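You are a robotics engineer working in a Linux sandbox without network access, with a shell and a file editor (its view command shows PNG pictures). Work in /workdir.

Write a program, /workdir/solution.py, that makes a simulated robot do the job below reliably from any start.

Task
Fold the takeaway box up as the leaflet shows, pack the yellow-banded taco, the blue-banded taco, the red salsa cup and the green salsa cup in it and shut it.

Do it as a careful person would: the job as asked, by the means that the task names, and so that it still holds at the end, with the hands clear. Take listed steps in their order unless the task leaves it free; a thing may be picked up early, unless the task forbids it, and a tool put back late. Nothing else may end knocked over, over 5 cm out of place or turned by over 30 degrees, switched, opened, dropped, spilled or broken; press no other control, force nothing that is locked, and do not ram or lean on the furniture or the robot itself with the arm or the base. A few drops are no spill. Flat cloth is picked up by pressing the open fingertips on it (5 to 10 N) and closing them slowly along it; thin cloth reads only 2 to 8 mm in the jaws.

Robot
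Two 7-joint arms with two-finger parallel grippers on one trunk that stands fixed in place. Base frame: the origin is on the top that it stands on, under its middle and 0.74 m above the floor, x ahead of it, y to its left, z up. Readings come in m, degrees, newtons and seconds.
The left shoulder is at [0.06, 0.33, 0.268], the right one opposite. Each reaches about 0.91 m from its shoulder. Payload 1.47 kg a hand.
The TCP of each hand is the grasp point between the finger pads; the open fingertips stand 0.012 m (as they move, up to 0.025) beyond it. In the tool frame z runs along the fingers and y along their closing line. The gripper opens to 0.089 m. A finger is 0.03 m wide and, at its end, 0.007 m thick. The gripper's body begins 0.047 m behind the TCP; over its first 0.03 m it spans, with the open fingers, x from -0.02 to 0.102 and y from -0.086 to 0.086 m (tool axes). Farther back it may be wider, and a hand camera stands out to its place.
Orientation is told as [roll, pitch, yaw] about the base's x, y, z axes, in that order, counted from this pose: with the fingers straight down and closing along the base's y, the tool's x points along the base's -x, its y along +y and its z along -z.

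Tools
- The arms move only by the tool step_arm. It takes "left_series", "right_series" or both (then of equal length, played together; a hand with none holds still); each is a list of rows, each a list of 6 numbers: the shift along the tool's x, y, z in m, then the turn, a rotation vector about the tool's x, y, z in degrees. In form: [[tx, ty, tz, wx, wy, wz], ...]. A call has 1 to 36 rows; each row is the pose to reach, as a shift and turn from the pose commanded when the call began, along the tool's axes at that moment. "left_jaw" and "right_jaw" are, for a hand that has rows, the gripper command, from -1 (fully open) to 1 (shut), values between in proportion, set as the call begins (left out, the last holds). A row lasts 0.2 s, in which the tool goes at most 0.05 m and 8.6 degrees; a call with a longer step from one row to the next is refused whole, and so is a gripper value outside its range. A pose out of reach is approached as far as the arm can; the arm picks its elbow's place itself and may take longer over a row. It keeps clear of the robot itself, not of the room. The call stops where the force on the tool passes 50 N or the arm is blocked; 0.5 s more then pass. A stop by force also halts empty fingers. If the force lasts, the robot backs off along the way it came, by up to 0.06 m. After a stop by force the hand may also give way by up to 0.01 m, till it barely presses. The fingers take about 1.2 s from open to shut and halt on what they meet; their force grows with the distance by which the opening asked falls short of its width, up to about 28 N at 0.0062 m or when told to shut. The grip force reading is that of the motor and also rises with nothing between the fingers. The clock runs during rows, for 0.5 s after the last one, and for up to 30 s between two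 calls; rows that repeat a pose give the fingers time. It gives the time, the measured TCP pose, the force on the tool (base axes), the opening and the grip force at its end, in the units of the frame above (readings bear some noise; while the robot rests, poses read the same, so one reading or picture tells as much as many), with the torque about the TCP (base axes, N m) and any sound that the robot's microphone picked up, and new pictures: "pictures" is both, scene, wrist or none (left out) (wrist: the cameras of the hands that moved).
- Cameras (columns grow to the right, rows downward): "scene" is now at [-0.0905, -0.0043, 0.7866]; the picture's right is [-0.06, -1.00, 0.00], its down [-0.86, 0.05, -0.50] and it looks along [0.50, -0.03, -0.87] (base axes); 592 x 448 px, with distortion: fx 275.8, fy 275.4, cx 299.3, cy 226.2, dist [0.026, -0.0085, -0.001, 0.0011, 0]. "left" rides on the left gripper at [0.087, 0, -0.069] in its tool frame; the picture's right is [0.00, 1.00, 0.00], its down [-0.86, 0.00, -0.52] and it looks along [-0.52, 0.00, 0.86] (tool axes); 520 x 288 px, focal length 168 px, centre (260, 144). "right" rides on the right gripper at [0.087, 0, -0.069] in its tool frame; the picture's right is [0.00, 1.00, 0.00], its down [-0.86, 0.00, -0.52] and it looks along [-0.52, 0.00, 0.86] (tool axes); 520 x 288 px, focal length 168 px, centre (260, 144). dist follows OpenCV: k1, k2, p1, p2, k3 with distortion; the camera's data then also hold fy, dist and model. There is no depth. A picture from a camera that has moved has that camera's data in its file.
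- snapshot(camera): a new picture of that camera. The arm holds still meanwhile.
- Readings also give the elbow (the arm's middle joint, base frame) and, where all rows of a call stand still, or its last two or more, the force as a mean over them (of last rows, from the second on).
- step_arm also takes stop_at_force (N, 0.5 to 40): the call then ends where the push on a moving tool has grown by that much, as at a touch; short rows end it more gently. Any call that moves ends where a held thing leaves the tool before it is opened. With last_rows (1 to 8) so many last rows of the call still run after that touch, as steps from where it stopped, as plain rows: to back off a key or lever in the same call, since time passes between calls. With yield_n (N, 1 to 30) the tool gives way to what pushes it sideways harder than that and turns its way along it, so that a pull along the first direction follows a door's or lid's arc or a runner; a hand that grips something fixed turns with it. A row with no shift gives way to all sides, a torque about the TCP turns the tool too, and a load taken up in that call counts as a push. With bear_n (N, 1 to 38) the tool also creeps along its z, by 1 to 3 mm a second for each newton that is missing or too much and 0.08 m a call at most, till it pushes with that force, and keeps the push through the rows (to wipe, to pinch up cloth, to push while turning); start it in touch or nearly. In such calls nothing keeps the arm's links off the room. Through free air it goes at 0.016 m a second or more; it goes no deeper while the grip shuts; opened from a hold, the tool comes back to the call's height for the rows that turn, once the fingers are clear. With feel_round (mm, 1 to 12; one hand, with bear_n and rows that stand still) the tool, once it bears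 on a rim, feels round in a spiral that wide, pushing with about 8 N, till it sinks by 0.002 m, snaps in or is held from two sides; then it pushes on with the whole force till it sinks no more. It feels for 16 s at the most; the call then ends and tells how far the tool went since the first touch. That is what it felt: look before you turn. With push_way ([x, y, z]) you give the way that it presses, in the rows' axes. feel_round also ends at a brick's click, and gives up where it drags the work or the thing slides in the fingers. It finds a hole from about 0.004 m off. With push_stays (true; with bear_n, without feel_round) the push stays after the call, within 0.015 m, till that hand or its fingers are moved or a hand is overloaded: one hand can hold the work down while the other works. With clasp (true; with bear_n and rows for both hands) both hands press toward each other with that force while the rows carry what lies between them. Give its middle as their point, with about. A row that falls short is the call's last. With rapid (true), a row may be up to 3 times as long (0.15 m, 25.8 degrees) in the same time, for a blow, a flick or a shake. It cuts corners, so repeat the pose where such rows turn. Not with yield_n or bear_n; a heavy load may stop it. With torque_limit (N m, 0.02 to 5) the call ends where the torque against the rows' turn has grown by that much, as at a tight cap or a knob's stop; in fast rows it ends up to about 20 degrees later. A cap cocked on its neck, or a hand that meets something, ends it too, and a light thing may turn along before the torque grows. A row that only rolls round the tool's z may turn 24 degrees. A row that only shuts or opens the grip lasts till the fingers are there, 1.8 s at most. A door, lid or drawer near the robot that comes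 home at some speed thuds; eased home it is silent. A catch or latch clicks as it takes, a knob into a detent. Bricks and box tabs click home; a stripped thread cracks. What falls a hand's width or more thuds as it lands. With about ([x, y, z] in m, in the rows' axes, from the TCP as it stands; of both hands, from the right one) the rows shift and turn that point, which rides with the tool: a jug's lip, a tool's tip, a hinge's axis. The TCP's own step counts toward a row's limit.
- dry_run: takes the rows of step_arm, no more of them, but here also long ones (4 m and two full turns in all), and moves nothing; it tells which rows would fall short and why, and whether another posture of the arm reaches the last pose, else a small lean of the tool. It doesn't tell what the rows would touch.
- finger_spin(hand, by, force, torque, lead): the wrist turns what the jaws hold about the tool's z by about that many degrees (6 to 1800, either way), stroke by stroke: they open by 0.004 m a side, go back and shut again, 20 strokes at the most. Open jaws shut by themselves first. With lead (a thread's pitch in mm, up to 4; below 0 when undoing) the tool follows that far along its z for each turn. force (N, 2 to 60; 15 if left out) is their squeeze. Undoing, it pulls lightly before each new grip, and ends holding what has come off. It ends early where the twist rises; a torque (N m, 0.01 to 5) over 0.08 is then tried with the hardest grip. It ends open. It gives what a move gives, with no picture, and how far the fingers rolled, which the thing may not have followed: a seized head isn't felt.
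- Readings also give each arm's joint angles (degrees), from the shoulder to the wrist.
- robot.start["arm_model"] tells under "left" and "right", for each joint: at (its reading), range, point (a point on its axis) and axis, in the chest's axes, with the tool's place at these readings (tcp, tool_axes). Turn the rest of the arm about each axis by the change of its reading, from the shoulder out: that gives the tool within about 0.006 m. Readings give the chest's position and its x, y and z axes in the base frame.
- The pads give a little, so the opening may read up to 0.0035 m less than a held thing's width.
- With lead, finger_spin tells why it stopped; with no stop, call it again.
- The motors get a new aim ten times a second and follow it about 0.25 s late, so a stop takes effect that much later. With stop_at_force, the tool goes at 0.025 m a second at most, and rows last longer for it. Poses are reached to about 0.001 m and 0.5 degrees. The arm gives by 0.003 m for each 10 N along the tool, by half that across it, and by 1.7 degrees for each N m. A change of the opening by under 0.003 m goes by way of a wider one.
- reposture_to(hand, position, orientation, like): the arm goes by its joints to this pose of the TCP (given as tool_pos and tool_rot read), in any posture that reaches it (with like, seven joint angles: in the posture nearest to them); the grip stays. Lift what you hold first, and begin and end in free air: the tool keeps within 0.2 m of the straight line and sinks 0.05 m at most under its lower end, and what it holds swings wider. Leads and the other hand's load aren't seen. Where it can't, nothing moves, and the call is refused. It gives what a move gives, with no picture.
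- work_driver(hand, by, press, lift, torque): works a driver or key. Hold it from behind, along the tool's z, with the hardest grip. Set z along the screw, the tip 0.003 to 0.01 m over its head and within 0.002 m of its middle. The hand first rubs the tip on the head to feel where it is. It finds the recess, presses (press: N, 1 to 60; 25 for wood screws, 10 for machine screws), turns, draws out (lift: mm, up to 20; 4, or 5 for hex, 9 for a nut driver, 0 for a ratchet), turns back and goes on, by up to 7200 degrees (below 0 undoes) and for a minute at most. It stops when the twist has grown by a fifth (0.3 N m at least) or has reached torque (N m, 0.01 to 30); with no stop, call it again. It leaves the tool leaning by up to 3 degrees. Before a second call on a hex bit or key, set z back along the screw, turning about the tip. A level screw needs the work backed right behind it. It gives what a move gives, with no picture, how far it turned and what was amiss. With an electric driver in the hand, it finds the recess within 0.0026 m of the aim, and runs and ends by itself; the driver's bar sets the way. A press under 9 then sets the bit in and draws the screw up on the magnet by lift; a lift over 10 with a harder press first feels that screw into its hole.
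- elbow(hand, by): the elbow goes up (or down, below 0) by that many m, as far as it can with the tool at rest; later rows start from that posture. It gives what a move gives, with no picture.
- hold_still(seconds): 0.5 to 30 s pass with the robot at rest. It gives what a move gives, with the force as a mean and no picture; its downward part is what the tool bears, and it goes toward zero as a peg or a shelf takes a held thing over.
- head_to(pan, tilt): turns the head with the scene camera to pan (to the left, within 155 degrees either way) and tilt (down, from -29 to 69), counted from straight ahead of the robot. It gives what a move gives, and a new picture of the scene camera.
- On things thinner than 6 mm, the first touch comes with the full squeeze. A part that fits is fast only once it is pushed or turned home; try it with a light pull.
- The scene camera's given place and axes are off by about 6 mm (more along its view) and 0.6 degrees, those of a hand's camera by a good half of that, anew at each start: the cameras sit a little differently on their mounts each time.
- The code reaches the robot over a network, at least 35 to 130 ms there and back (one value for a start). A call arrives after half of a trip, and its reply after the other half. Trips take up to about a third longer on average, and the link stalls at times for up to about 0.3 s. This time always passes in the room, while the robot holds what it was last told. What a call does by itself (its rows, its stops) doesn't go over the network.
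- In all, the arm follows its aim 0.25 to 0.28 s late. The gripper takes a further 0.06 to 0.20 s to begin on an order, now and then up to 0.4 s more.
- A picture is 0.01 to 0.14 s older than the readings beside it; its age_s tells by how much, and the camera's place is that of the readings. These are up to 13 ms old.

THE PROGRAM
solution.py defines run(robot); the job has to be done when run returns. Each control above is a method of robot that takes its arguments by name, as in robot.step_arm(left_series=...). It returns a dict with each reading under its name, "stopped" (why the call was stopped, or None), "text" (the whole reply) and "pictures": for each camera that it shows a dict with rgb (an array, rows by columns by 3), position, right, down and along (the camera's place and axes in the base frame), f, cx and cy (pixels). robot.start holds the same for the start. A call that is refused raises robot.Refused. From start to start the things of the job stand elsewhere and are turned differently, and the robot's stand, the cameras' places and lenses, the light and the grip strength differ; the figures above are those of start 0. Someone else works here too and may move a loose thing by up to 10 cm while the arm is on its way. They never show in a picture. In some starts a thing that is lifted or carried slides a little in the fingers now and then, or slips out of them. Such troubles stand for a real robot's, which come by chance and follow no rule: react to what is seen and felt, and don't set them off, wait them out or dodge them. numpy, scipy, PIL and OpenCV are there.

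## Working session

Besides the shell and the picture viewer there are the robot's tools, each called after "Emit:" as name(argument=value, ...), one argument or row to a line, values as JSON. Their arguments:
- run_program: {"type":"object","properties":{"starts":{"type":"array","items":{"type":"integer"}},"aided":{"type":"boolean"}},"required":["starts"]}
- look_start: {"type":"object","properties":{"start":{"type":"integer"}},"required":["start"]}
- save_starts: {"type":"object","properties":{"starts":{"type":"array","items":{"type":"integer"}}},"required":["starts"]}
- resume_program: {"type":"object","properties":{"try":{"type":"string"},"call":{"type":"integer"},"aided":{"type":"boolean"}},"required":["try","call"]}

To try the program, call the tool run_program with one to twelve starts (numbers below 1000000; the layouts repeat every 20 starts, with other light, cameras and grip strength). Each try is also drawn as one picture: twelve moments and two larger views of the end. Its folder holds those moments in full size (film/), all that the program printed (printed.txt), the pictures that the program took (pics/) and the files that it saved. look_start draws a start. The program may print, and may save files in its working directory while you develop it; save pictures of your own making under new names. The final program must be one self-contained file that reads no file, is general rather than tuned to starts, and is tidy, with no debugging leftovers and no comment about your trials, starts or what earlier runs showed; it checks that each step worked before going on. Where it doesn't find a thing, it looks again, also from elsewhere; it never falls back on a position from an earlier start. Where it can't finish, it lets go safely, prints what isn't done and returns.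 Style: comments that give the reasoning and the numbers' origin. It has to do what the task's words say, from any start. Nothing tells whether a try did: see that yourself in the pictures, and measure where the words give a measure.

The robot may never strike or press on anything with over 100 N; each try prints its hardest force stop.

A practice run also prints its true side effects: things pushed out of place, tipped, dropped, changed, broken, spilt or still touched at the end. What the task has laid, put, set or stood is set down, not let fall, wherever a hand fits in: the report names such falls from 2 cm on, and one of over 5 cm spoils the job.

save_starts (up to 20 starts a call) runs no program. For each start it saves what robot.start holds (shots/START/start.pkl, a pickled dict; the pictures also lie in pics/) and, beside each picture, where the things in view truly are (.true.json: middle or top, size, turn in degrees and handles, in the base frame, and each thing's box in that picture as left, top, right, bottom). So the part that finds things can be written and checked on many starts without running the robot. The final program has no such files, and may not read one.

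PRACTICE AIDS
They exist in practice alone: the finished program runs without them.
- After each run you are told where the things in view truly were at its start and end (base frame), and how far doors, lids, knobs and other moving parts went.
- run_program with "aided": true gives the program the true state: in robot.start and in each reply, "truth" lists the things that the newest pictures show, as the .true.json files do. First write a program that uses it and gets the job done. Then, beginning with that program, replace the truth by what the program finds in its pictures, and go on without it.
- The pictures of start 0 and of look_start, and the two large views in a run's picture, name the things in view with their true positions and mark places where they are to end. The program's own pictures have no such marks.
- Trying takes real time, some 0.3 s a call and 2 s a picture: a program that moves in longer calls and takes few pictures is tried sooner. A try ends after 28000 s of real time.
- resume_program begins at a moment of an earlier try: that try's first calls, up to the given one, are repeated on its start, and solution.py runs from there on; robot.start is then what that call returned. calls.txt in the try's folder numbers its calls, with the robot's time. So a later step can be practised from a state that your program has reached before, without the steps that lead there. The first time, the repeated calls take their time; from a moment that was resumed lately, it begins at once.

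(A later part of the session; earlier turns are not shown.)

View /tmp/a.png

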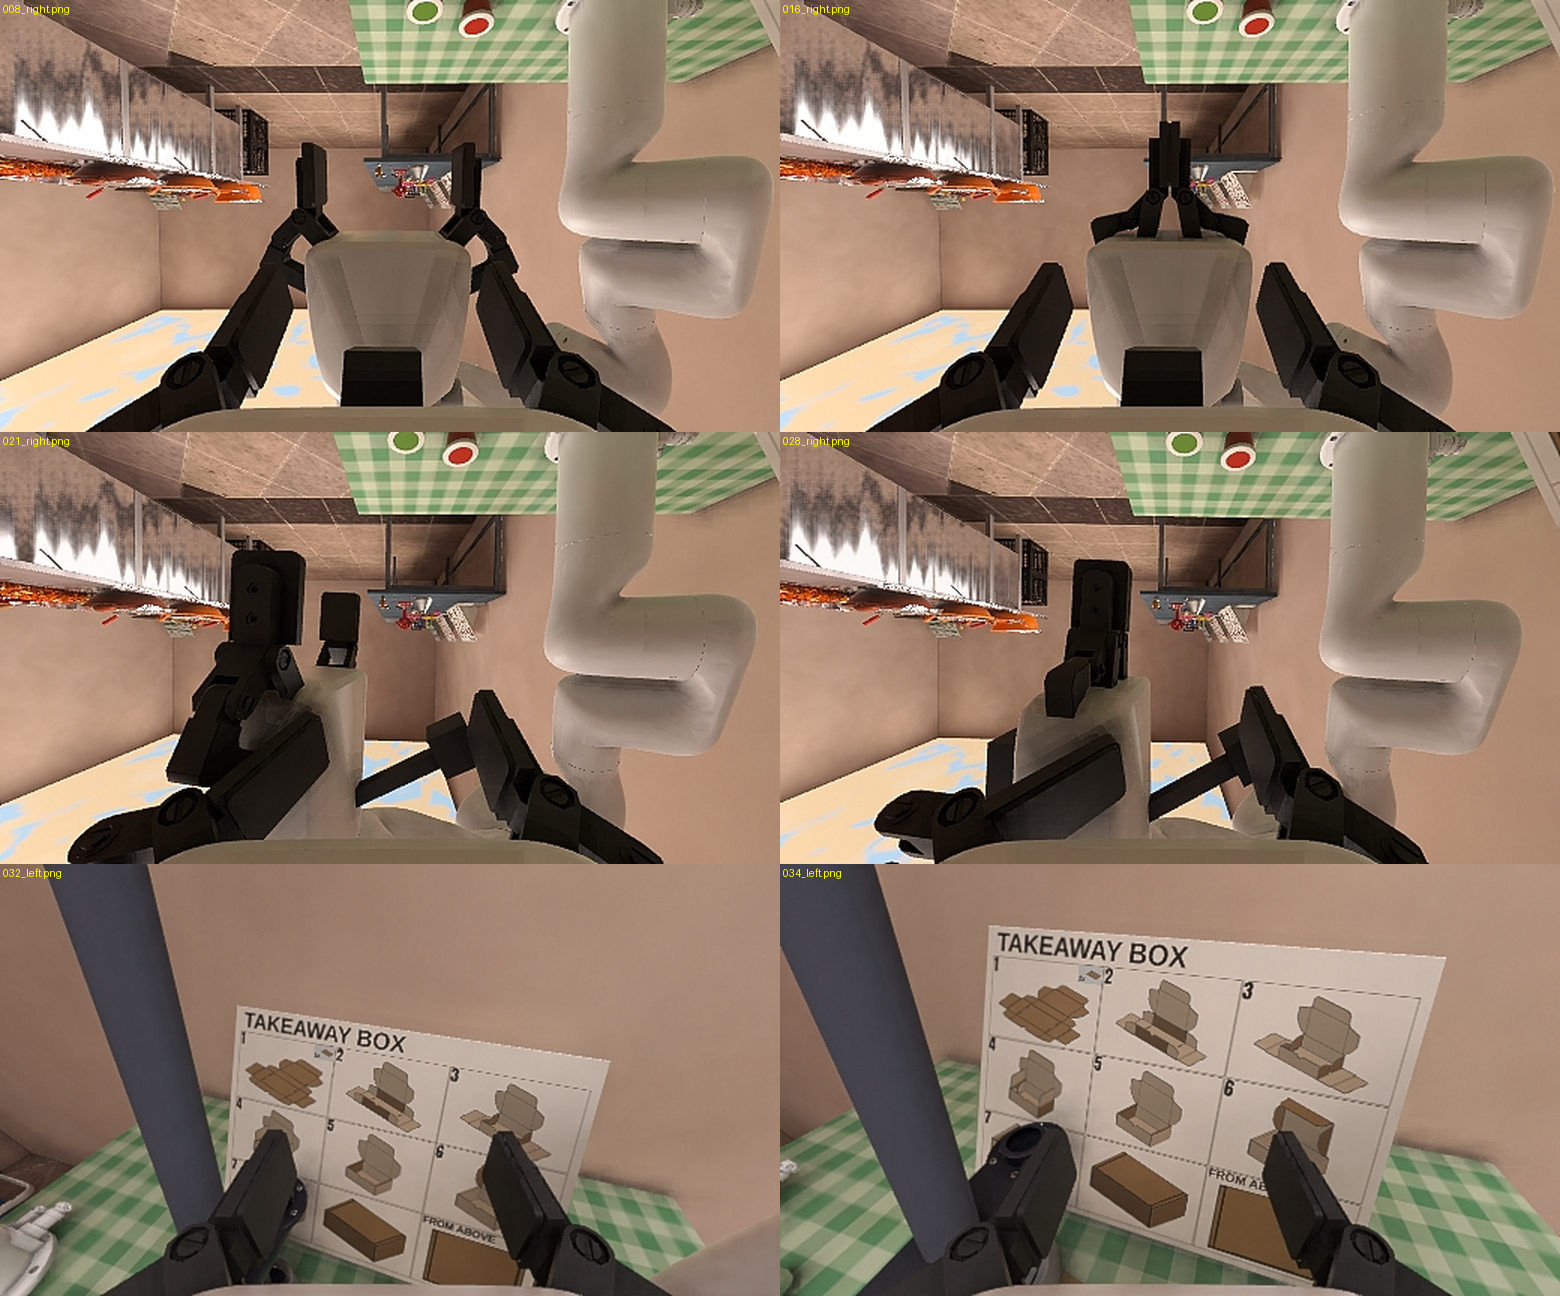

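```bash
cd /workdir; cat > dev/base.py <<'EOF'
import numpy as np, cv2, math, pickle, json
from scipy.spatial.transform import Rotation as Rot, Slerp
R0 = np.diag([-1., 1., -1.])
HANDS=('left','right')
_log=open('log.txt','w')
def log(*a):
    print(*[np.round(x,4).tolist() if isinstance(x,np.ndarray) else (round(x,4) if isinstance(x,float) else x) for x in a],file=_log,flush=True)
def rpy2R(r): return Rot.from_euler('xyz', r, degrees=True).as_matrix() @ R0
def R2rpy(R): return Rot.from_matrix(R @ R0).as_euler('xyz', degrees=True)
def rot(ax,deg): return Rot.from_euler(ax,deg,degrees=True).as_matrix()
def unit(v):
    v = np.asarray(v, float); return v / np.linalg.norm(v)
def Rzx(z, x):
    z = unit(z); x = np.asarray(x, float); x = unit(x - z * (x @ z))
    return np.column_stack([x, np.cross(z, x), z])
def reach(w): return math.sqrt(.055**2-(w/2-.009)**2)-.030
def jaw_of(w): return float(np.clip(1-2*w/.089,-1,1))
class Bot:
    def __init__(s, robot):
        s.r = robot; s.last = robot.start
        s.cmd = {h: s.meas(h) for h in HANDS}
        s.O=np.zeros(3); s.B=np.eye(3); s.th={}
    def meas(s, h): return np.array(s.last[h + '_tool_pos']), rpy2R(s.last[h + '_tool_rot'])
    def force(s,h): return s.B.T@np.array(s.last[h+'_force'])
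    def tip(s,h):
        p,R=s.meas(h); return s.B.T@(p+R[:,2]*reach(s.last[h+'_width'])-s.O)
    def P(s,tip,R,w=0.,off=(0,0,0)):
        """pose from fingertip point in the box frame"""
        Rw=s.B@R
        return s.O+s.B@np.array(tip,float)-Rw@(np.array([0,0,reach(w)])+off), Rw
    def move(s, left=None, right=None, lw=None, rw=None, v=0.045, w=8, hold=0, **kw):
        paths={h:p for h,p in (('left',left),('right',right)) if p is not None}
        paths={h:[s.cmd[h]]+(p if isinstance(p,list) else [p]) for h,p in paths.items()}
        m=max(len(p) for p in paths.values())
        for p in paths.values(): p+= [p[-1]]*(m-len(p))
        dense={h:[] for h in paths}
        for i in range(1,m):
            n=1
            for p in paths.values():
                n=max(n,math.ceil(np.linalg.norm(p[i][0]-p[i-1][0])/v-1e-6),math.ceil(np.degrees(Rot.from_matrix(p[i-1][1].T@p[i][1]).magnitude())/w-1e-6))
            for h,p in paths.items():
                rv=Rot.from_matrix(p[i-1][1].T@p[i][1]).as_rotvec()
                dense[h]+=[(p[i-1][0]+(p[i][0]-p[i-1][0])*k/n,p[i-1][1]@Rot.from_rotvec(rv*k/n).as_matrix()) for k in range(1,n+1)]
        for d in dense.values(): d+=[d[-1]]*hold
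        N=len(next(iter(dense.values()))); pics=kw.pop('pictures',None)
        for i in range(0,N,36):
            a=dict(kw)
            for h,d in dense.items():
                p0,Ra=s.cmd[h]
                a[h+'_series']=[list(Ra.T@(p-p0))+list(Rot.from_matrix(Ra.T@R).as_rotvec(degrees=True)) for p,R in d[i:i+36]]
                ww=lw if h=='left' else rw
                if ww is not None: a[h+'_jaw']=jaw_of(ww)
            if pics and i+36>=N: a['pictures']=pics
            s.last=s.r.step_arm(**a)
            for h,d in dense.items(): s.cmd[h]=d[i:i+36][-1]
            extra=[l for l in s.last['text'].split('\n') if not l.startswith(('t:','left_','right_','chest','head','left joints','right joints'))]
            if extra: log('   !!',extra)
            if s.last['stopped']:
                for h in dense: s.cmd[h]=s.meas(h)
                break
        s.note(s.last)
        return s.last
    def note(s,r):
        for t in r.get('truth') or []: s.th[t['name'].replace('takeaway box ','')]=t
    def repo(s, h, pose, like=None):
        kw = {} if like is None else {'like': list(map(float,like))}
        s.last = s.r.reposture_to(hand=h, position=list(map(float,pose[0])), orientation=list(map(float,R2rpy(pose[1]))), **kw); s.cmd[h] = pose
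        return s.last
    def frame(s):
        t=s.th['takeaway box']; s.O=np.array([t['centre'][0],t['centre'][1],0.])
        a=math.radians(t['yaw']-90)
        est=[]
        for n,sg in (('right inner wall',1),('left inner wall',-1)):
            if n in s.th and s.th[n]['now']<1:
                d=(np.array(s.th[n]['handles'][0])-s.O)*sg; est.append(math.atan2(-d[0],d[1]))
        if len(est)==2 and abs(np.mean(est)-a)<.012: a=np.mean(est)
        s.B=rot('z',math.degrees(a)); log('frame',s.O,math.degrees(a))
    def angles(s,r=None):
        r=r or s.last
        ab=lambda n:''.join(w[0] for w in n.split()[2:]).upper()+n[-1]
        o=[f"{ab(t['name'])}={t['now']:.0f}" for t in sorted(r.get('truth') or [],key=lambda t:t['name']) if 'now' in t and abs(t['now'])>.5]
        bx=[(t['centre'],t['yaw'],t['tilt']) for t in r.get('truth') or [] if t['name']=='takeaway box']
        return ' '.join(o)+f' box={bx}'
    def st(s,tag,*hs):
        log(tag,'t',s.last['t'],*[x for h in hs for x in (h[0].upper(),np.round(s.tip(h)*1000,1),'F',np.round(s.force(h),1),'w',s.last[h+'_width'])], s.angles() if s.last.get('pictures') else '')
EOF
cat dev/base.py > solution.py; cat >> solution.py <<'EOF'
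def run(robot):
    b = Bot(robot); b.note(robot.start); b.frame()
    RL=rot('x',20)@rpy2R([0,0,0])
    RL=rot('x',-20)@rpy2R([0,0,0])
    log(RL[:,2])
    # left holds, leaning to +Y
    b.move(left=b.P([-.02,.06,.08],RL),right=b.P([.14,-.05,.1],rpy2R([0,0,0])),lw=0,rw=0)
    for z in (.012,.006,.004,.003,.002,.001,.0):
        b.move(left=b.P([-.02,.06,z],RL),hold=2); b.st(f'hold {z}','left')
    RR=rpy2R([0,0,180])
    RR=rpy2R([0,0,90])
    b.move(right=b.P([.134,-.06,.03],RR))
    for z in (.006,.003,.002,.001,.0):
        b.move(right=b.P([.134,-.06,z],RR),hold=2); b.st(f'tbl {z}','right')
    for x in (.130,.128,.127,.126,.125,.124):
        b.move(right=b.P([x,-.06,.001],RR),hold=2); b.st(f'edge {x}','right','left')
    for a in (5,10,20,30,45,60):
        r=.0545; A=math.radians(a)
        b.move(right=b.P([.064+r*math.cos(A)+.006,-.06,.001+r*math.sin(A)*.9],RR),hold=2,v=.005,pictures='both'); b.st(f'arc {a}','right','left')
    b.move(right=b.P([.15,-.06,.06],RR),hold=2,v=.01,pictures='both'); b.st(f'rel','right','left')
EOF
```

```text
(no output)
```

Emit:
run_program(
  starts=[13],
  aided=true,
)

```text
start 13: the program ran to its end; ended at 41 s after 27 calls; force stops 0; side effects: order box is still touched; picture: runs/005_start13/film.png
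truly, at the start (base frame, m): takeaway box middle [0.248, 0.02, 0.002], turned 87.0 degrees; yellow-banded taco middle [0.28, -0.264, 0.014], turned 170.0 degrees; takeaway box inside top [0.244, 0.02, 0.003], turned 87.0 degrees; blue-banded taco middle [0.095, -0.182, 0.014], turned 42.0 degrees; red salsa cup middle [0.234, 0.329, 0.015], turned -84.0 degrees; green salsa cup middle [0.302, 0.304, 0.015], turned -5.0 degrees; takeaway box left front ear middle [0.332, -0.108, 0.002], turned to -0.0 degrees (shut 90.0, open 0.0); takeaway box front wall middle [0.34, 0.015, 0.002], turned to 0.0 degrees (shut 90.0, open 0.0); takeaway box right front ear middle [0.346, 0.138, 0.002], turned to -0.0 degrees (shut 90.0, open 0.0); takeaway box right inner wall middle [0.259, 0.212, 0.002], turned to 0.0 degrees (shut 90.0, open 0.0); takeaway box right wall top middle [0.257, 0.18, 0.002], turned to 0.0 degrees (shut 90.0, open 0.0); takeaway box right outer wall middle [0.255, 0.147, 0.002], turned to 0.0 degrees (shut 90.0, open 0.0); takeaway box left outer wall middle [0.241, -0.107, 0.002], turned to 0.0 degrees (shut 90.0, open 0.0); takeaway box left wall top middle [0.239, -0.139, 0.002], turned to 0.0 degrees (shut 90.0, open 0.0); takeaway box left inner wall middle [0.237, -0.171, 0.002], turned to 0.0 degrees (shut 90.0, open 0.0); takeaway box right back ear middle [0.163, 0.149, 0.002], turned to 0.0 degrees (shut 90.0, open 0.0)
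truly, at the end (base frame, m): takeaway box middle [0.249, 0.018, 0.002], turned 87.0 degrees; yellow-banded taco middle [0.28, -0.264, 0.014], turned 170.0 degrees; takeaway box inside top [0.245, 0.018, 0.003], turned 87.0 degrees; blue-banded taco middle [0.095, -0.182, 0.014], turned 42.0 degrees; red salsa cup middle [0.234, 0.329, 0.015], turned -84.0 degrees; green salsa cup middle [0.302, 0.304, 0.015], turned -5.0 degrees; takeaway box right outer wall middle [0.256, 0.145, 0.002], turned to 0.0 degrees (shut 90.0, open 0.0); takeaway box right back ear middle [0.165, 0.146, 0.002], turned to 0.0 degrees (shut 90.0, open 0.0); takeaway box right wall top middle [0.258, 0.177, 0.002], turned to -0.0 degrees (shut 90.0, open 0.0); takeaway box back wall middle [0.156, 0.023, 0.002], turned to 0.0 degrees (shut 90.0, open 0.0); takeaway box front wall middle [0.342, 0.012, 0.002], turned to 0.0 degrees (shut 90.0, open 0.0); takeaway box left front ear middle [0.333, -0.111, 0.002], turned to -0.0 degrees (shut 90.0, open 0.0); takeaway box right front ear middle [0.348, 0.136, 0.002], turned to 0.0 degrees (shut 90.0, open 0.0); takeaway box right inner wall middle [0.26, 0.209, 0.002], turned to -0.0 degrees (shut 90.0, open 0.0); takeaway box right lid wing middle [0.069, 0.137, 0.002], turned to 0.0 degrees (shut 90.0, open 0.0); takeaway box lid middle [0.065, 0.029, 0.002], turned to -0.0 degrees (shut 90.0, open 0.0)
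truly, parts that move: takeaway box left front ear turns from 90 (shut) to 0 (open) degrees: -0 at the start, -0 to -0 on the way, -0 at the end; takeaway box front wall turns from 90 (shut) to 0 (open) degrees: 0 at the start, 0 to 0.1 on the way, 0 at the end; takeaway box right front ear turns from 90 (shut) to 0 (open) degrees: -0 at the start, -0 to -0 on the way, 0 at the end; takeaway box right inner wall turns from 90 (shut) to 0 (open) degrees: 0 at the start, 0 to 0 on the way, -0 at the end; takeaway box right wall top turns from 90 (shut) to 0 (open) degrees: 0 at the start, 0 to 0 on the way, -0 at the end; takeaway box right outer wall turns from 90 (shut) to 0 (open) degrees: 0 at the start, 0 to 0 on the way, 0 at the end; takeaway box left outer wall turns from 90 (shut) to 0 (open) degrees: 0 at the start, 0 to 0 on the way, 0 at the end; takeaway box left wall top turns from 90 (shut) to 0 (open) degrees: 0 at the start, 0 to 0 on the way, -0 at the end
```

```bash
cd /workdir; R=$(ls -d runs/* | tail -1); ls $R $R/pics/*.png; cat $R/log.txt
```

```text
runs/005_start13/pics/000_left.png
runs/005_start13/pics/000_right.png
runs/005_start13/pics/000_scene.png
runs/005_start13/pics/025_right.png
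runs/005_start13/pics/025_scene.png
runs/005_start13/pics/026_right.png
runs/005_start13/pics/026_scene.png
runs/005_start13/pics/027_right.png
runs/005_start13/pics/027_scene.png
runs/005_start13/pics/028_right.png
runs/005_start13/pics/028_scene.png
runs/005_start13/pics/029_right.png
runs/005_start13/pics/029_scene.png
runs/005_start13/pics/030_right.png
runs/005_start13/pics/030_scene.png
runs/005_start13/pics/031_right.png
runs/005_start13/pics/031_scene.png

runs/005_start13:
calls.txt
film
film.png
log.txt
pics
printed.txt
solution.py
frame [0.248, 0.02, 0.0] -3.2397
[0.0, -0.342, -0.9397]
hold 0.012 t 3.7 L [-21.0, 61.0, 12.6] F [0.5, -1.0, -0.4] w 0.0 
hold 0.006 t 4.9 L [-20.6, 59.9, 6.7] F [0.6, -1.0, 0.5] w 0.0 
hold 0.004 t 6.2 L [-19.9, 60.9, 4.1] F [-0.6, 1.3, 4.2] w 0.0 
hold 0.003 t 7.5 L [-19.9, 60.8, 4.0] F [-0.5, 1.9, 4.7] w 0.0 
hold 0.002 t 8.7 L [-20.0, 60.2, 3.4] F [-2.1, 3.8, 11.5] w 0.0 
hold 0.001 t 10.0 L [-19.9, 59.9, 3.1] F [-4.7, 6.1, 19.8] w 0.0 
hold 0.0 t 11.2 L [-19.7, 59.8, 3.2] F [-6.4, 8.2, 26.6] w 0.0 
tbl 0.006 t 17.3 R [133.8, -59.0, 5.0] F [-0.1, -0.2, 0.2] w 0.0002 
tbl 0.003 t 18.6 R [133.8, -59.3, 1.9] F [0.4, 0.1, -0.1] w 0.0002 
tbl 0.002 t 19.8 R [133.8, -60.4, 0.8] F [0.5, 0.5, -0.3] w 0.0002 
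tbl 0.001 t 21.1 R [134.2, -60.5, 0.1] F [0.8, -1.2, 1.2] w 0.0002 
tbl 0.0 t 22.4 R [134.2, -60.5, 0.1] F [0.1, -0.9, 1.6] w 0.0002 
edge 0.13 t 23.7 R [131.2, -60.5, 0.0] F [1.0, 0.2, 0.8] w 0.0002 L [-18.8, 59.0, 3.2] F [-4.6, 5.9, 24.3] w 0.0 
edge 0.128 t 25.0 R [128.5, -59.7, 0.9] F [1.3, -0.3, 1.1] w 0.0002 L [-18.8, 59.0, 3.2] F [-4.3, 5.2, 24.5] w 0.0 
edge 0.127 t 26.2 R [127.8, -59.6, 2.2] F [1.5, -0.3, 3.1] w 0.0002 L [-18.8, 58.9, 3.2] F [-4.5, 5.9, 24.3] w 0.0 
edge 0.126 t 27.5 R [126.8, -59.5, 2.9] F [2.4, 0.1, 2.9] w 0.0002 L [-18.8, 58.9, 3.2] F [-4.8, 6.4, 24.3] w 0.0 
edge 0.125 t 28.7 R [125.8, -59.4, 2.7] F [1.1, 0.1, 2.8] w 0.0002 L [-18.7, 58.9, 3.2] F [-4.0, 5.4, 24.3] w 0.0 
edge 0.124 t 30.0 R [123.9, -59.3, 3.0] F [1.3, -0.2, 2.8] w 0.0002 L [-18.7, 58.9, 3.2] F [-3.8, 5.6, 23.6] w 0.0 
arc 5 t 31.2 R [124.3, -59.4, 5.0] F [0.1, 0.5, 0.1] w 0.0002 L [-18.7, 58.8, 3.2] F [-4.2, 6.2, 23.7] w 0.0  box=[([0.249, 0.018, 0.002], 87.0, 0)]
arc 10 t 32.5 R [123.9, -59.3, 9.4] F [-0.3, -0.2, -0.8] w 0.0002 L [-18.7, 58.8, 3.3] F [-3.1, 5.7, 23.9] w 0.0  box=[([0.249, 0.018, 0.002], 87.0, 0)]
arc 20 t 34.0 R [121.7, -59.8, 17.7] F [-0.5, -0.0, 0.1] w 0.0002 L [-18.7, 58.8, 3.3] F [-4.0, 6.1, 23.1] w 0.0  box=[([0.249, 0.018, 0.002], 87.0, 0)]
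arc 30 t 35.5 R [117.5, -60.5, 25.8] F [0.5, -0.9, 0.1] w 0.0002 L [-18.6, 58.7, 3.3] F [-4.6, 6.2, 22.9] w 0.0  box=[([0.249, 0.018, 0.002], 87.0, 0)]
arc 45 t 37.2 R [108.7, -59.4, 35.6] F [0.1, 0.4, 0.0] w 0.0002 L [-18.6, 58.7, 3.3] F [-5.5, 5.2, 24.7] w 0.0  box=[([0.249, 0.018, 0.002], 87.0, 0)]
arc 60 t 38.9 R [97.4, -59.5, 43.4] F [0.3, -0.5, 0.0] w 0.0002 L [-18.6, 58.6, 3.3] F [-4.4, 5.4, 23.9] w 0.0  box=[([0.249, 0.018, 0.002], 87.0, 0)]
rel t 41.2 R [149.9, -60.2, 60.1] F [0.6, 0.3, 0.2] w 0.0002 L [-18.5, 58.6, 3.3] F [-4.5, 4.8, 22.5] w 0.0  box=[([0.249, 0.018, 0.002], 87.0, 0)]
```

```bash
cd /workdir; cat dev/base.py > solution.py; cat >> solution.py <<'EOF'
def run(robot):
    b = Bot(robot); b.note(robot.start); b.frame()
    def probe(R,w,off,guess,tag):
        b.move(right=b.P([0,-.03,guess+.02],R,w,off),rw=w)
        b.move(right=b.P([0,-.03,guess+.004],R,w,off))
        r=b.move(right=b.P([0,-.03,guess-.012],R,w,off),v=.002,stop_at_force=4)
        p,Rm=b.meas('right'); w_=r['right_width']
        log(tag,'down in tool',Rm.T@[0,0,-1],'tcp z',p[2],'w',w_,'F',r['right_force'],'pt z',(p+Rm@(np.array([0,0,reach(w_)])+off))[2])
        b.move(right=b.P([0,-.03,guess+.02],R,w,off))
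    b.move(right=b.P([0,-.03,.1],rpy2R([0,0,0])),rw=0)
    for a in (0,10,20,30,45,55): probe(rpy2R([a,0,0]),0,np.zeros(3),.003+.006*math.sin(math.radians(a)),f'closed x{a}')
    for a in (10,20,30,45,60): probe(rpy2R([0,0,90])@rot('y',-a) if 0 else rot('x',a)@rpy2R([0,0,90]),0,np.zeros(3),.003+.015*math.sin(math.radians(a)),f'closed y{a}')
    b.move(right=b.P([0,-.03,.1],rpy2R([0,0,0])),rw=.089)
    for a in (5,10,20,30,40): probe(rpy2R([a,0,0]),.089,np.array([0,-.0445,0]),.003+.006*math.sin(math.radians(a)),f'open x{a}')
EOF
```

```text
(no output)
```

Emit:
run_program(
  starts=[13],
  aided=true,
)

```text
start 13: the program ran to its end; ended at 80 s after 66 calls; force stops 0; side effects: none; picture: runs/006_start13/film.png
truly, at the start (base frame, m): takeaway box middle [0.248, 0.02, 0.002], turned 87.0 degrees; yellow-banded taco middle [0.28, -0.264, 0.014], turned 170.0 degrees; takeaway box inside top [0.244, 0.02, 0.003], turned 87.0 degrees; blue-banded taco middle [0.095, -0.182, 0.014], turned 42.0 degrees; red salsa cup middle [0.234, 0.329, 0.015], turned -84.0 degrees; green salsa cup middle [0.302, 0.304, 0.015], turned -5.0 degrees; takeaway box left front ear middle [0.332, -0.108, 0.002], turned to -0.0 degrees (shut 90.0, open 0.0); takeaway box front wall middle [0.34, 0.015, 0.002], turned to 0.0 degrees (shut 90.0, open 0.0); takeaway box right front ear middle [0.346, 0.138, 0.002], turned to -0.0 degrees (shut 90.0, open 0.0); takeaway box right inner wall middle [0.259, 0.212, 0.002], turned to 0.0 degrees (shut 90.0, open 0.0); takeaway box right wall top middle [0.257, 0.18, 0.002], turned to 0.0 degrees (shut 90.0, open 0.0); takeaway box right outer wall middle [0.255, 0.147, 0.002], turned to 0.0 degrees (shut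 90.0, open 0.0); takeaway box left outer wall middle [0.241, -0.107, 0.002], turned to 0.0 degrees (shut 90.0, open 0.0); takeaway box left wall top middle [0.239, -0.139, 0.002], turned to 0.0 degrees (shut 90.0, open 0.0); takeaway box left inner wall middle [0.237, -0.171, 0.002], turned to 0.0 degrees (shut 90.0, open 0.0); takeaway box right back ear middle [0.163, 0.149, 0.002], turned to 0.0 degrees (shut 90.0, open 0.0)
truly, at the end (base frame, m): takeaway box middle [0.246, 0.024, 0.002], turned 86.0 degrees; yellow-banded taco middle [0.28, -0.264, 0.014], turned 170.0 degrees; takeaway box inside top [0.242, 0.025, 0.003], turned 86.0 degrees; blue-banded taco middle [0.095, -0.182, 0.014], turned 42.0 degrees; red salsa cup middle [0.234, 0.329, 0.015], turned -84.0 degrees; green salsa cup middle [0.302, 0.304, 0.015], turned -5.0 degrees; takeaway box front wall middle [0.338, 0.019, 0.002], turned to 0.0 degrees (shut 90.0, open 0.0); takeaway box back wall middle [0.153, 0.03, 0.002], turned to -0.0 degrees (shut 90.0, open 0.0); takeaway box left outer wall middle [0.238, -0.103, 0.002], turned to 0.0 degrees (shut 90.0, open 0.0); takeaway box right outer wall middle [0.254, 0.152, 0.002], turned to 0.0 degrees (shut 90.0, open 0.0); takeaway box left front ear middle [0.33, -0.104, 0.002], turned to 0.0 degrees (shut 90.0, open 0.0); takeaway box left back ear middle [0.146, -0.093, 0.002], turned to 0.0 degrees (shut 90.0, open 0.0); takeaway box left wall top middle [0.236, -0.135, 0.002], turned to -0.1 degrees (shut 90.0, open 0.0); takeaway box right front ear middle [0.345, 0.142, 0.002], turned to 0.0 degrees (shut 90.0, open 0.0); takeaway box right back ear middle [0.162, 0.153, 0.002], turned to 0.1 degrees (shut 90.0, open 0.0); takeaway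 box right wall top middle [0.256, 0.184, 0.002], turned to 0.0 degrees (shut 90.0, open 0.0)
truly, parts that move: takeaway box left front ear turns from 90 (shut) to 0 (open) degrees: -0 at the start, -0 to -0 on the way, 0 at the end; takeaway box front wall turns from 90 (shut) to 0 (open) degrees: 0 at the start, 0 to 0 on the way, 0 at the end; takeaway box right front ear turns from 90 (shut) to 0 (open) degrees: -0 at the start, -0 to -0 on the way, 0 at the end; takeaway box right inner wall turns from 90 (shut) to 0 (open) degrees: 0 at the start, 0 to 0 on the way, 0 at the end; takeaway box right wall top turns from 90 (shut) to 0 (open) degrees: 0 at the start, 0 to 0 on the way, 0 at the end; takeaway box right outer wall turns from 90 (shut) to 0 (open) degrees: 0 at the start, 0 to 0 on the way, 0 at the end; takeaway box left outer wall turns from 90 (shut) to 0 (open) degrees: 0 at the start, -0.1 to 0 on the way, 0 at the end; takeaway box left wall top turns from 90 (shut) to 0 (open) degrees: 0 at the start, -0.3 to 0.1 on the way, -0.1 at the end
```

```bash
cd /workdir; R=$(ls -d runs/* | tail -1); cat $R/log.txt
```

```text
frame [0.248, 0.02, 0.0] -3.2397
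   !! ["stopped in row 5 (right hand): the force on the tool changed by as much as was asked; the commanded pose now lies on the row's line, as far along as the tool got"]
closed x0 down in tool [0.0, 0.0, 1.0] tcp z 0.0273 w 0.0 F [-1.3, 0.4, 1.3] pt z 0.003
   !! ["stopped in row 4 (right hand): the force on the tool changed by as much as was asked; the commanded pose now lies on the row's line, as far along as the tool got"]
closed x10 down in tool [-0.0017, -0.1702, 0.9854] tcp z 0.0276 w 0.0 F [-0.4, -0.9, 1.6] pt z 0.0037
   !! ["stopped in row 4 (right hand): the force on the tool changed by as much as was asked; the commanded pose now lies on the row's line, as far along as the tool got"]
closed x20 down in tool [0.0017, -0.3453, 0.9385] tcp z 0.0272 w 0.0 F [-1.2, 0.4, 1.5] pt z 0.0044
   !! ["stopped in row 4 (right hand): the force on the tool changed by as much as was asked; the commanded pose now lies on the row's line, as far along as the tool got"]
closed x30 down in tool [0.0017, -0.5015, 0.8652] tcp z 0.0263 w 0.0 F [0.7, 0.0, 1.6] pt z 0.0053
   !! ["stopped in row 5 (right hand): the force on the tool changed by as much as was asked; the commanded pose now lies on the row's line, as far along as the tool got"]
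closed x45 down in tool [0.0, -0.7071, 0.7071] tcp z 0.0239 w 0.0 F [-0.1, -0.3, 0.2] pt z 0.0067
   !! ["stopped in row 4 (right hand): the force on the tool changed by as much as was asked; the commanded pose now lies on the row's line, as far along as the tool got"]
closed x55 down in tool [0.0, -0.8171, 0.5764] tcp z 0.0232 w 0.0 F [-0.9, 0.3, 0.9] pt z 0.0092
   !! ["stopped in row 4 (right hand): the force on the tool changed by as much as was asked; the commanded pose now lies on the row's line, as far along as the tool got"]
closed y10 down in tool [0.1754, -0.0034, 0.9845] tcp z 0.0296 w 0.0 F [0.4, 0.5, 1.2] pt z 0.0057
   !! ["stopped in row 4 (right hand): the force on the tool changed by as much as was asked; the commanded pose now lies on the row's line, as far along as the tool got"]
closed y20 down in tool [0.3404, 0.0, 0.9403] tcp z 0.0312 w 0.0 F [-0.1, -0.6, 1.0] pt z 0.0084
   !! ["stopped in row 4 (right hand): the force on the tool changed by as much as was asked; the commanded pose now lies on the row's line, as far along as the tool got"]
closed y30 down in tool [0.5015, 0.0015, 0.8652] tcp z 0.0317 w 0.0 F [-0.4, 0.8, -0.1] pt z 0.0107
   !! ["stopped in row 4 (right hand): the force on the tool changed by as much as was asked; the commanded pose now lies on the row's line, as far along as the tool got"]
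closed y45 down in tool [0.7071, -0.0012, 0.7071] tcp z 0.0308 w 0.0 F [0.1, 1.2, 1.0] pt z 0.0136
   !! ["stopped in row 2 (right hand): the force on the tool changed by as much as was asked; the commanded pose now lies on the row's line, as far along as the tool got"]
closed y60 down in tool [0.8007, 0.023, 0.5986] tcp z 0.0408 w 0.0 F [0.5, 0.4, 3.7] pt z 0.0263
   !! ["stopped in row 4 (right hand): the force on the tool changed by as much as was asked; the commanded pose now lies on the row's line, as far along as the tool got"]
open x5 down in tool [0.0035, -0.1045, 0.9945] tcp z 0.0206 w 0.0884 F [-0.4, -0.6, 0.7] pt z 0.0038
   !! ["stopped in row 5 (right hand): the force on the tool changed by as much as was asked; the commanded pose now lies on the row's line, as far along as the tool got"]
open x10 down in tool [-0.0035, -0.1736, 0.9848] tcp z 0.0235 w 0.0889 F [-0.3, -0.3, 1.2] pt z 0.0039
   !! ["stopped in row 5 (right hand): the force on the tool changed by as much as was asked; the commanded pose now lies on the row's line, as far along as the tool got"]
open x20 down in tool [0.0035, -0.3404, 0.9403] tcp z 0.0314 w 0.0887 F [0.3, 0.1, 2.4] pt z 0.0048
   !! ["stopped in row 6 (right hand): the force on the tool changed by as much as was asked; the commanded pose now lies on the row's line, as far along as the tool got"]
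open x30 down in tool [-0.0, -0.503, 0.8643] tcp z 0.0367 w 0.0892 F [0.9, 0.4, 0.7] pt z 0.004
   !! ["stopped in row 5 (right hand): the force on the tool changed by as much as was asked; the commanded pose now lies on the row's line, as far along as the tool got"]
open x40 down in tool [-0.0017, -0.6401, 0.7683] tcp z 0.0444 w 0.0884 F [0.4, 0.0, 1.6] pt z 0.0065
```

```bash
cd /workdir; cat dev/base.py > solution.py; cat >> solution.py <<'EOF'
def run(robot):
    b = Bot(robot); b.note(robot.start); b.frame()
    RL=rot('x',-25)@rpy2R([0,0,0])
    b.move(left=b.P([-.02,.06,.08],RL),right=b.P([.14,-.05,.1],rpy2R([0,0,0])),lw=0,rw=0)
    b.move(left=b.P([-.02,.06,.01],RL)); b.move(left=b.P([-.02,.06,.002],RL),v=.003,hold=2); b.st('hold','left')
    def trial(tag,R,w,off,z0):
        log('---',tag)
        off=np.array(off)
        def pt():
            p,Rm=b.meas('right'); return np.round(1000*b.B.T@(p+Rm@(np.array([0,0,reach(b.last['right_width'])])+off)-b.O),1)
        def go(x,z,t='',**k):
            b.move(right=b.P([x,-.06,z],R,w,off),rw=w,**k); log(t,round(x*1000,1),round(z*1000,1),'->',pt(),'F',np.round(b.force('right'),1),b.angles() if 'pictures' in k else '')
        go(.132,.05); go(.132,.006); go(.132,z0,hold=2,v=.003)
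        for x in (.124,.122,.120,.118): go(x,z0,hold=2,v=.003)
        for a in (5,12,25):
            A=math.radians(a); go(.064+.054*math.cos(A),.054*math.sin(A),hold=2,v=.003)
        go(.064+.054*math.cos(A),.054*math.sin(A),pictures='wrist')
        go(.14,.04)
    trial('narrow side',rpy2R([0,0,0]),0,[.015,0,0],-.001)
    trial('narrow side tilt 5',rpy2R([0,5,0]),0,[.015,0,0],.0015)
    b.move(right=b.P([.14,-.06,.1],rpy2R([0,0,90])),rw=.06)
    R=rot('y',15)@rpy2R([0,0,90]); log(R)
    trial('inner pad',R,.06,[0,-.03,0],.0005)
EOF
```

```text
(no output)
```

Emit:
run_program(
  starts=[13],
  aided=true,
)

```text
start 13: the program ran to its end; ended at 56 s after 40 calls; force stops 0; side effects: order box is still touched; picture: runs/007_start13/film.png
truly, at the start (base frame, m): takeaway box middle [0.248, 0.02, 0.002], turned 87.0 degrees; yellow-banded taco middle [0.28, -0.264, 0.014], turned 170.0 degrees; takeaway box inside top [0.244, 0.02, 0.003], turned 87.0 degrees; blue-banded taco middle [0.095, -0.182, 0.014], turned 42.0 degrees; red salsa cup middle [0.234, 0.329, 0.015], turned -84.0 degrees; green salsa cup middle [0.302, 0.304, 0.015], turned -5.0 degrees; takeaway box left front ear middle [0.332, -0.108, 0.002], turned to -0.0 degrees (shut 90.0, open 0.0); takeaway box front wall middle [0.34, 0.015, 0.002], turned to 0.0 degrees (shut 90.0, open 0.0); takeaway box right front ear middle [0.346, 0.138, 0.002], turned to -0.0 degrees (shut 90.0, open 0.0); takeaway box right inner wall middle [0.259, 0.212, 0.002], turned to 0.0 degrees (shut 90.0, open 0.0); takeaway box right wall top middle [0.257, 0.18, 0.002], turned to 0.0 degrees (shut 90.0, open 0.0); takeaway box right outer wall middle [0.255, 0.147, 0.002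], turned to 0.0 degrees (shut 90.0, open 0.0); takeaway box left outer wall middle [0.241, -0.107, 0.002], turned to 0.0 degrees (shut 90.0, open 0.0); takeaway box left wall top middle [0.239, -0.139, 0.002], turned to 0.0 degrees (shut 90.0, open 0.0); takeaway box left inner wall middle [0.237, -0.171, 0.002], turned to 0.0 degrees (shut 90.0, open 0.0); takeaway box right back ear middle [0.163, 0.149, 0.002], turned to 0.0 degrees (shut 90.0, open 0.0)
truly, at the end (base frame, m): takeaway box middle [0.245, 0.018, 0.002], turned 85.0 degrees; yellow-banded taco middle [0.28, -0.264, 0.014], turned 170.0 degrees; takeaway box inside top [0.241, 0.019, 0.003], turned 85.0 degrees; blue-banded taco middle [0.095, -0.182, 0.014], turned 42.0 degrees; red salsa cup middle [0.234, 0.329, 0.015], turned -84.0 degrees; green salsa cup middle [0.302, 0.304, 0.015], turned -5.0 degrees; takeaway box right outer wall middle [0.256, 0.146, 0.002], turned to 0.0 degrees (shut 90.0, open 0.0); takeaway box front wall middle [0.338, 0.011, 0.002], turned to 1.0 degrees (shut 90.0, open 0.0); takeaway box right back ear middle [0.165, 0.149, 0.002], turned to 0.0 degrees (shut 90.0, open 0.0); takeaway box right wall top middle [0.259, 0.178, 0.002], turned to -0.0 degrees (shut 90.0, open 0.0); takeaway box left front ear middle [0.326, -0.112, 0.002], turned to -0.0 degrees (shut 90.0, open 0.0); takeaway box back wall middle [0.153, 0.026, 0.002], turned to 0.0 degrees (shut 90.0, open 0.0); takeaway box right inner wall middle [0.262, 0.209, 0.002], turned to -0.0 degrees (shut 90.0, open 0.0); takeaway box right front ear middle [0.347, 0.134, 0.002], turned to 0.0 degrees (shut 90.0, open 0.0); takeaway box left outer wall middle [0.235, -0.109, 0.002], turned to 0.0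 degrees (shut 90.0, open 0.0); takeaway box right lid wing middle [0.069, 0.142, 0.002], turned to 0.0 degrees (shut 90.0, open 0.0)
truly, parts that move: takeaway box left front ear turns from 90 (shut) to 0 (open) degrees: -0 at the start, -0 to -0 on the way, -0 at the end; takeaway box front wall turns from 90 (shut) to 0 (open) degrees: 0 at the start, 0 to 3.3 on the way, 1 at the end; takeaway box right front ear turns from 90 (shut) to 0 (open) degrees: -0 at the start, -0 to -0 on the way, 0 at the end; takeaway box right inner wall turns from 90 (shut) to 0 (open) degrees: 0 at the start, 0 to 0 on the way, -0 at the end; takeaway box right wall top turns from 90 (shut) to 0 (open) degrees: 0 at the start, 0 to 0 on the way, -0 at the end; takeaway box right outer wall turns from 90 (shut) to 0 (open) degrees: 0 at the start, 0 to 0 on the way, 0 at the end; takeaway box left outer wall turns from 90 (shut) to 0 (open) degrees: 0 at the start, 0 to 0 on the way, 0 at the end; takeaway box left wall top turns from 90 (shut) to 0 (open) degrees: 0 at the start, 0 to 0 on the way, 0 at the end
```

```bash
cd /workdir; R=$(ls -d runs/* | tail -1); cat $R/log.txt
```

```text
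frame [0.248, 0.02, 0.0] -3.2397
hold t 4.9 L [-20.5, 59.7, 3.7] F [-2.8, 2.5, 9.5] w 0.0 
--- narrow side
 132.0 50.0 -> [132.1, -59.8, 48.1] F [0.1, -0.4, -1.0] 
 132.0 6.0 -> [132.0, -59.1, 4.0] F [-0.3, -0.1, -0.9] 
 132.0 -1.0 -> [131.2, -59.4, 0.0] F [-2.4, -0.9, 5.6] 
 124.0 -1.0 -> [125.6, -59.2, 0.2] F [2.5, -0.7, 3.1] 
 122.0 -1.0 -> [123.0, -59.3, 0.2] F [1.9, 1.1, 3.4] 
 120.0 -1.0 -> [121.6, -60.1, 0.1] F [5.3, 0.3, 1.8] 
 118.0 -1.0 -> [120.5, -60.6, 0.2] F [5.0, -2.4, 1.6] 
 117.8 4.7 -> [119.0, -61.4, 3.9] F [5.0, -2.4, -0.2] 
 116.8 11.2 -> [117.0, -60.2, 10.5] F [-0.0, 0.7, -0.1] 
 112.9 22.8 -> [112.7, -60.3, 22.3] F [0.1, -0.9, 0.2] 
 112.9 22.8 -> [112.8, -60.3, 22.2] F [0.1, 0.5, 0.4] FWl=1 box=[([0.246, 0.019, 0.002], 85.0, 0)]
 140.0 40.0 -> [140.5, -61.6, 39.6] F [0.0, -0.3, -0.3] 
--- narrow side tilt 5
 132.0 50.0 -> [132.2, -60.8, 50.1] F [-0.6, -0.0, -0.3] 
 132.0 6.0 -> [131.6, -59.5, 7.0] F [0.2, -0.1, -0.6] 
 132.0 1.5 -> [131.3, -58.9, 2.5] F [-0.1, -1.1, 2.9] 
 124.0 1.5 -> [124.5, -59.7, 2.7] F [1.9, -0.5, 2.5] 
 122.0 1.5 -> [122.1, -60.0, 2.7] F [2.1, -0.3, 2.5] 
 120.0 1.5 -> [120.4, -59.3, 2.6] F [2.4, -0.2, 3.0] 
 118.0 1.5 -> [118.5, -59.9, 2.8] F [1.2, 0.2, 2.8] 
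 117.8 4.7 -> [117.6, -60.2, 5.6] F [0.3, -0.6, 0.8] 
 116.8 11.2 -> [116.1, -60.2, 10.9] F [0.0, -0.3, 0.3] 
 112.9 22.8 -> [111.7, -59.8, 23.1] F [-0.9, 0.0, 0.9] 
 112.9 22.8 -> [111.8, -59.8, 23.1] F [0.3, -0.5, 0.0] FWl=1 box=[([0.245, 0.019, 0.002], 85.0, 0)]
 140.0 40.0 -> [139.7, -59.6, 39.2] F [-0.2, 1.4, 0.2] 
[[-0.0, -0.9659, -0.2588], [-1.0, 0.0, 0.0], [0.0, 0.2588, -0.9659]]
--- inner pad
 132.0 50.0 -> [130.9, -60.0, 50.0] F [-0.1, -0.1, 1.0] 
 132.0 6.0 -> [130.1, -59.9, 5.0] F [0.3, 0.6, 0.5] 
 132.0 0.5 -> [130.1, -59.4, 0.8] F [0.5, 0.5, 2.8] 
 124.0 0.5 -> [124.9, -60.7, 1.6] F [2.1, 0.7, 3.0] 
 122.0 0.5 -> [122.9, -60.2, 1.4] F [2.9, 0.9, 3.0] 
 120.0 0.5 -> [121.3, -60.5, 1.7] F [2.1, 0.8, 2.4] 
 118.0 0.5 -> [118.9, -59.7, 1.7] F [1.2, 0.5, 3.6] 
 117.8 4.7 -> [117.9, -60.0, 4.0] F [-0.4, -0.3, -0.3] 
 116.8 11.2 -> [116.4, -59.4, 11.1] F [0.2, 0.5, -0.1] 
 112.9 22.8 -> [113.3, -60.7, 22.8] F [0.6, 0.7, -1.2] 
 112.9 22.8 -> [113.3, -60.7, 22.8] F [-0.5, -0.0, -0.5] FWl=1 box=[([0.245, 0.018, 0.002], 85.0, 0)]
 140.0 40.0 -> [139.9, -59.9, 40.7] F [-0.4, 0.1, -0.2] 
```

```bash
cd /workdir; cat dev/base.py > solution.py; cat >> solution.py <<'EOF'
def run(robot):
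    b = Bot(robot); b.note(robot.start); b.frame()
    RL=rpy2R([0,25,0])
    RL=rot('y',-20)@rpy2R([0,0,0])
    RL=rot('x',-15)@rpy2R([0,0,90]); log(RL)
    b.move(left=b.P([0,.075,.1],rpy2R([0,0,90]),.089),right=b.P([.14,-.05,.1],rpy2R([0,0,0])),rw=0)
    b.move(left=b.P([0,.075,.012],RL,.089,[.015,0,0]))
    b.move(left=b.P([0,.075,-.001],RL,.089,[.015,0,0]),v=.003,hold=2); b.st('hold','left')
    def trial(tag,R,w,off,z0):
        log('---',tag)
        off=np.array(off)
        def pt():
            p,Rm=b.meas('right'); return np.round(1000*b.B.T@(p+Rm@(np.array([0,0,reach(b.last['right_width'])])+off)-b.O),1)
        def go(x,z,t='',**k):
            b.move(right=b.P([x,-.04,z],R,w,off),rw=w,**k); log(t,round(x*1000,1),round(z*1000,1),'->',pt(),'F',np.round(b.force('right'),1),b.angles() if 'pictures' in k else '')
        go(.132,.05); go(.132,.006); go(.132,z0,hold=2,v=.003)
        for x in (.123,.120,.118): go(x,z0,hold=3,v=.003)
        for a in (2,4,6,9,12,16,20,30):
            A=math.radians(a); go(.064+.054*math.cos(A),.054*math.sin(A),hold=4,v=.003,**({'pictures':'wrist'} if a in(6,12,20,30) else {}))
        go(.14,.04,pictures='wrist')
    trial('narrow side',rpy2R([0,0,0]),0,[.015,0,0],.001)
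EOF
```

```text
(no output)
```

Emit:
run_program(
  starts=[13],
  aided=true,
)

```text
start 13: the program ran to its end; ended at 29 s after 18 calls; force stops 1, the hardest at 70 N; side effects: order box right side is still touched; picture: runs/008_start13/film.png
truly, at the start (base frame, m): takeaway box middle [0.248, 0.02, 0.002], turned 87.0 degrees; yellow-banded taco middle [0.28, -0.264, 0.014], turned 170.0 degrees; takeaway box inside top [0.244, 0.02, 0.003], turned 87.0 degrees; blue-banded taco middle [0.095, -0.182, 0.014], turned 42.0 degrees; red salsa cup middle [0.234, 0.329, 0.015], turned -84.0 degrees; green salsa cup middle [0.302, 0.304, 0.015], turned -5.0 degrees; takeaway box left front ear middle [0.332, -0.108, 0.002], turned to -0.0 degrees (shut 90.0, open 0.0); takeaway box front wall middle [0.34, 0.015, 0.002], turned to 0.0 degrees (shut 90.0, open 0.0); takeaway box right front ear middle [0.346, 0.138, 0.002], turned to -0.0 degrees (shut 90.0, open 0.0); takeaway box right inner wall middle [0.259, 0.212, 0.002], turned to 0.0 degrees (shut 90.0, open 0.0); takeaway box right wall top middle [0.257, 0.18, 0.002], turned to 0.0 degrees (shut 90.0, open 0.0); takeaway box right outer wall middle [0.255, 0.147, 0.002], turned to 0.0 degrees (shut 90.0, open 0.0); takeaway box left outer wall middle [0.241, -0.107, 0.002], turned to 0.0 degrees (shut 90.0, open 0.0); takeaway box left wall top middle [0.239, -0.139, 0.002], turned to 0.0 degrees (shut 90.0, open 0.0); takeaway box left inner wall middle [0.237, -0.171, 0.002], turned to 0.0 degrees (shut 90.0, open 0.0); takeaway box right back ear middle [0.163, 0.149, 0.002], turned to 0.0 degrees (shut 90.0, open 0.0)
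truly, at the end (base frame, m): takeaway box middle [0.244, 0.018, 0.002], turned 85.0 degrees; yellow-banded taco middle [0.28, -0.264, 0.014], turned 170.0 degrees; takeaway box inside top [0.24, 0.019, 0.003], turned 85.0 degrees; blue-banded taco middle [0.095, -0.182, 0.014], turned 42.0 degrees; red salsa cup middle [0.234, 0.329, 0.015], turned -84.0 degrees; green salsa cup middle [0.302, 0.304, 0.015], turned -5.0 degrees; takeaway box right outer wall middle [0.255, 0.145, 0.002], turned to 0.0 degrees (shut 90.0, open 0.0); takeaway box right wall top middle [0.258, 0.178, 0.002], turned to 0.1 degrees (shut 90.0, open 0.0); takeaway box right front ear middle [0.346, 0.134, 0.003], turned to 1.1 degrees (shut 90.0, open 0.0); takeaway box front wall middle [0.336, 0.01, 0.002], turned to 1.0 degrees (shut 90.0, open 0.0); takeaway box right inner wall middle [0.26, 0.209, 0.002], turned to -0.0 degrees (shut 90.0, open 0.0); takeaway box right back ear middle [0.163, 0.149, 0.002], turned to 1.0 degrees (shut 90.0, open 0.0); takeaway box left front ear middle [0.325, -0.112, 0.002], turned to -0.0 degrees (shut 90.0, open 0.0); takeaway box back wall middle [0.151, 0.026, 0.002], turned to 0.0 degrees (shut 90.0, open 0.0); takeaway box right lid wing middle [0.068, 0.142, 0.002], turned to 1.3 degrees (shut 90.0, open 0.0); takeaway box left outer wall middle [0.233, -0.109, 0.002], turned to 0.0 degrees (shut 90.0, open 0.0)
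truly, parts that move: takeaway box left front ear turns from 90 (shut) to 0 (open) degrees: -0 at the start, -0 to -0 on the way, -0 at the end; takeaway box front wall turns from 90 (shut) to 0 (open) degrees: 0 at the start, 0 to 2.7 on the way, 1 at the end; takeaway box right front ear turns from 90 (shut) to 0 (open) degrees: -0 at the start, -0 to 2.3 on the way, 1.1 at the end; takeaway box right inner wall turns from 90 (shut) to 0 (open) degrees: 0 at the start, 0 to 0 on the way, -0 at the end; takeaway box right wall top turns from 90 (shut) to 0 (open) degrees: 0 at the start, 0 to 0.1 on the way, 0.1 at the end; takeaway box right outer wall turns from 90 (shut) to 0 (open) degrees: 0 at the start, 0 to 2.7 on the way, 0 at the end; takeaway box left outer wall turns from 90 (shut) to 0 (open) degrees: 0 at the start, -0.1 to 0 on the way, 0 at the end; takeaway box left wall top turns from 90 (shut) to 0 (open) degrees: 0 at the start, 0 to 0 on the way, -0 at the end
```

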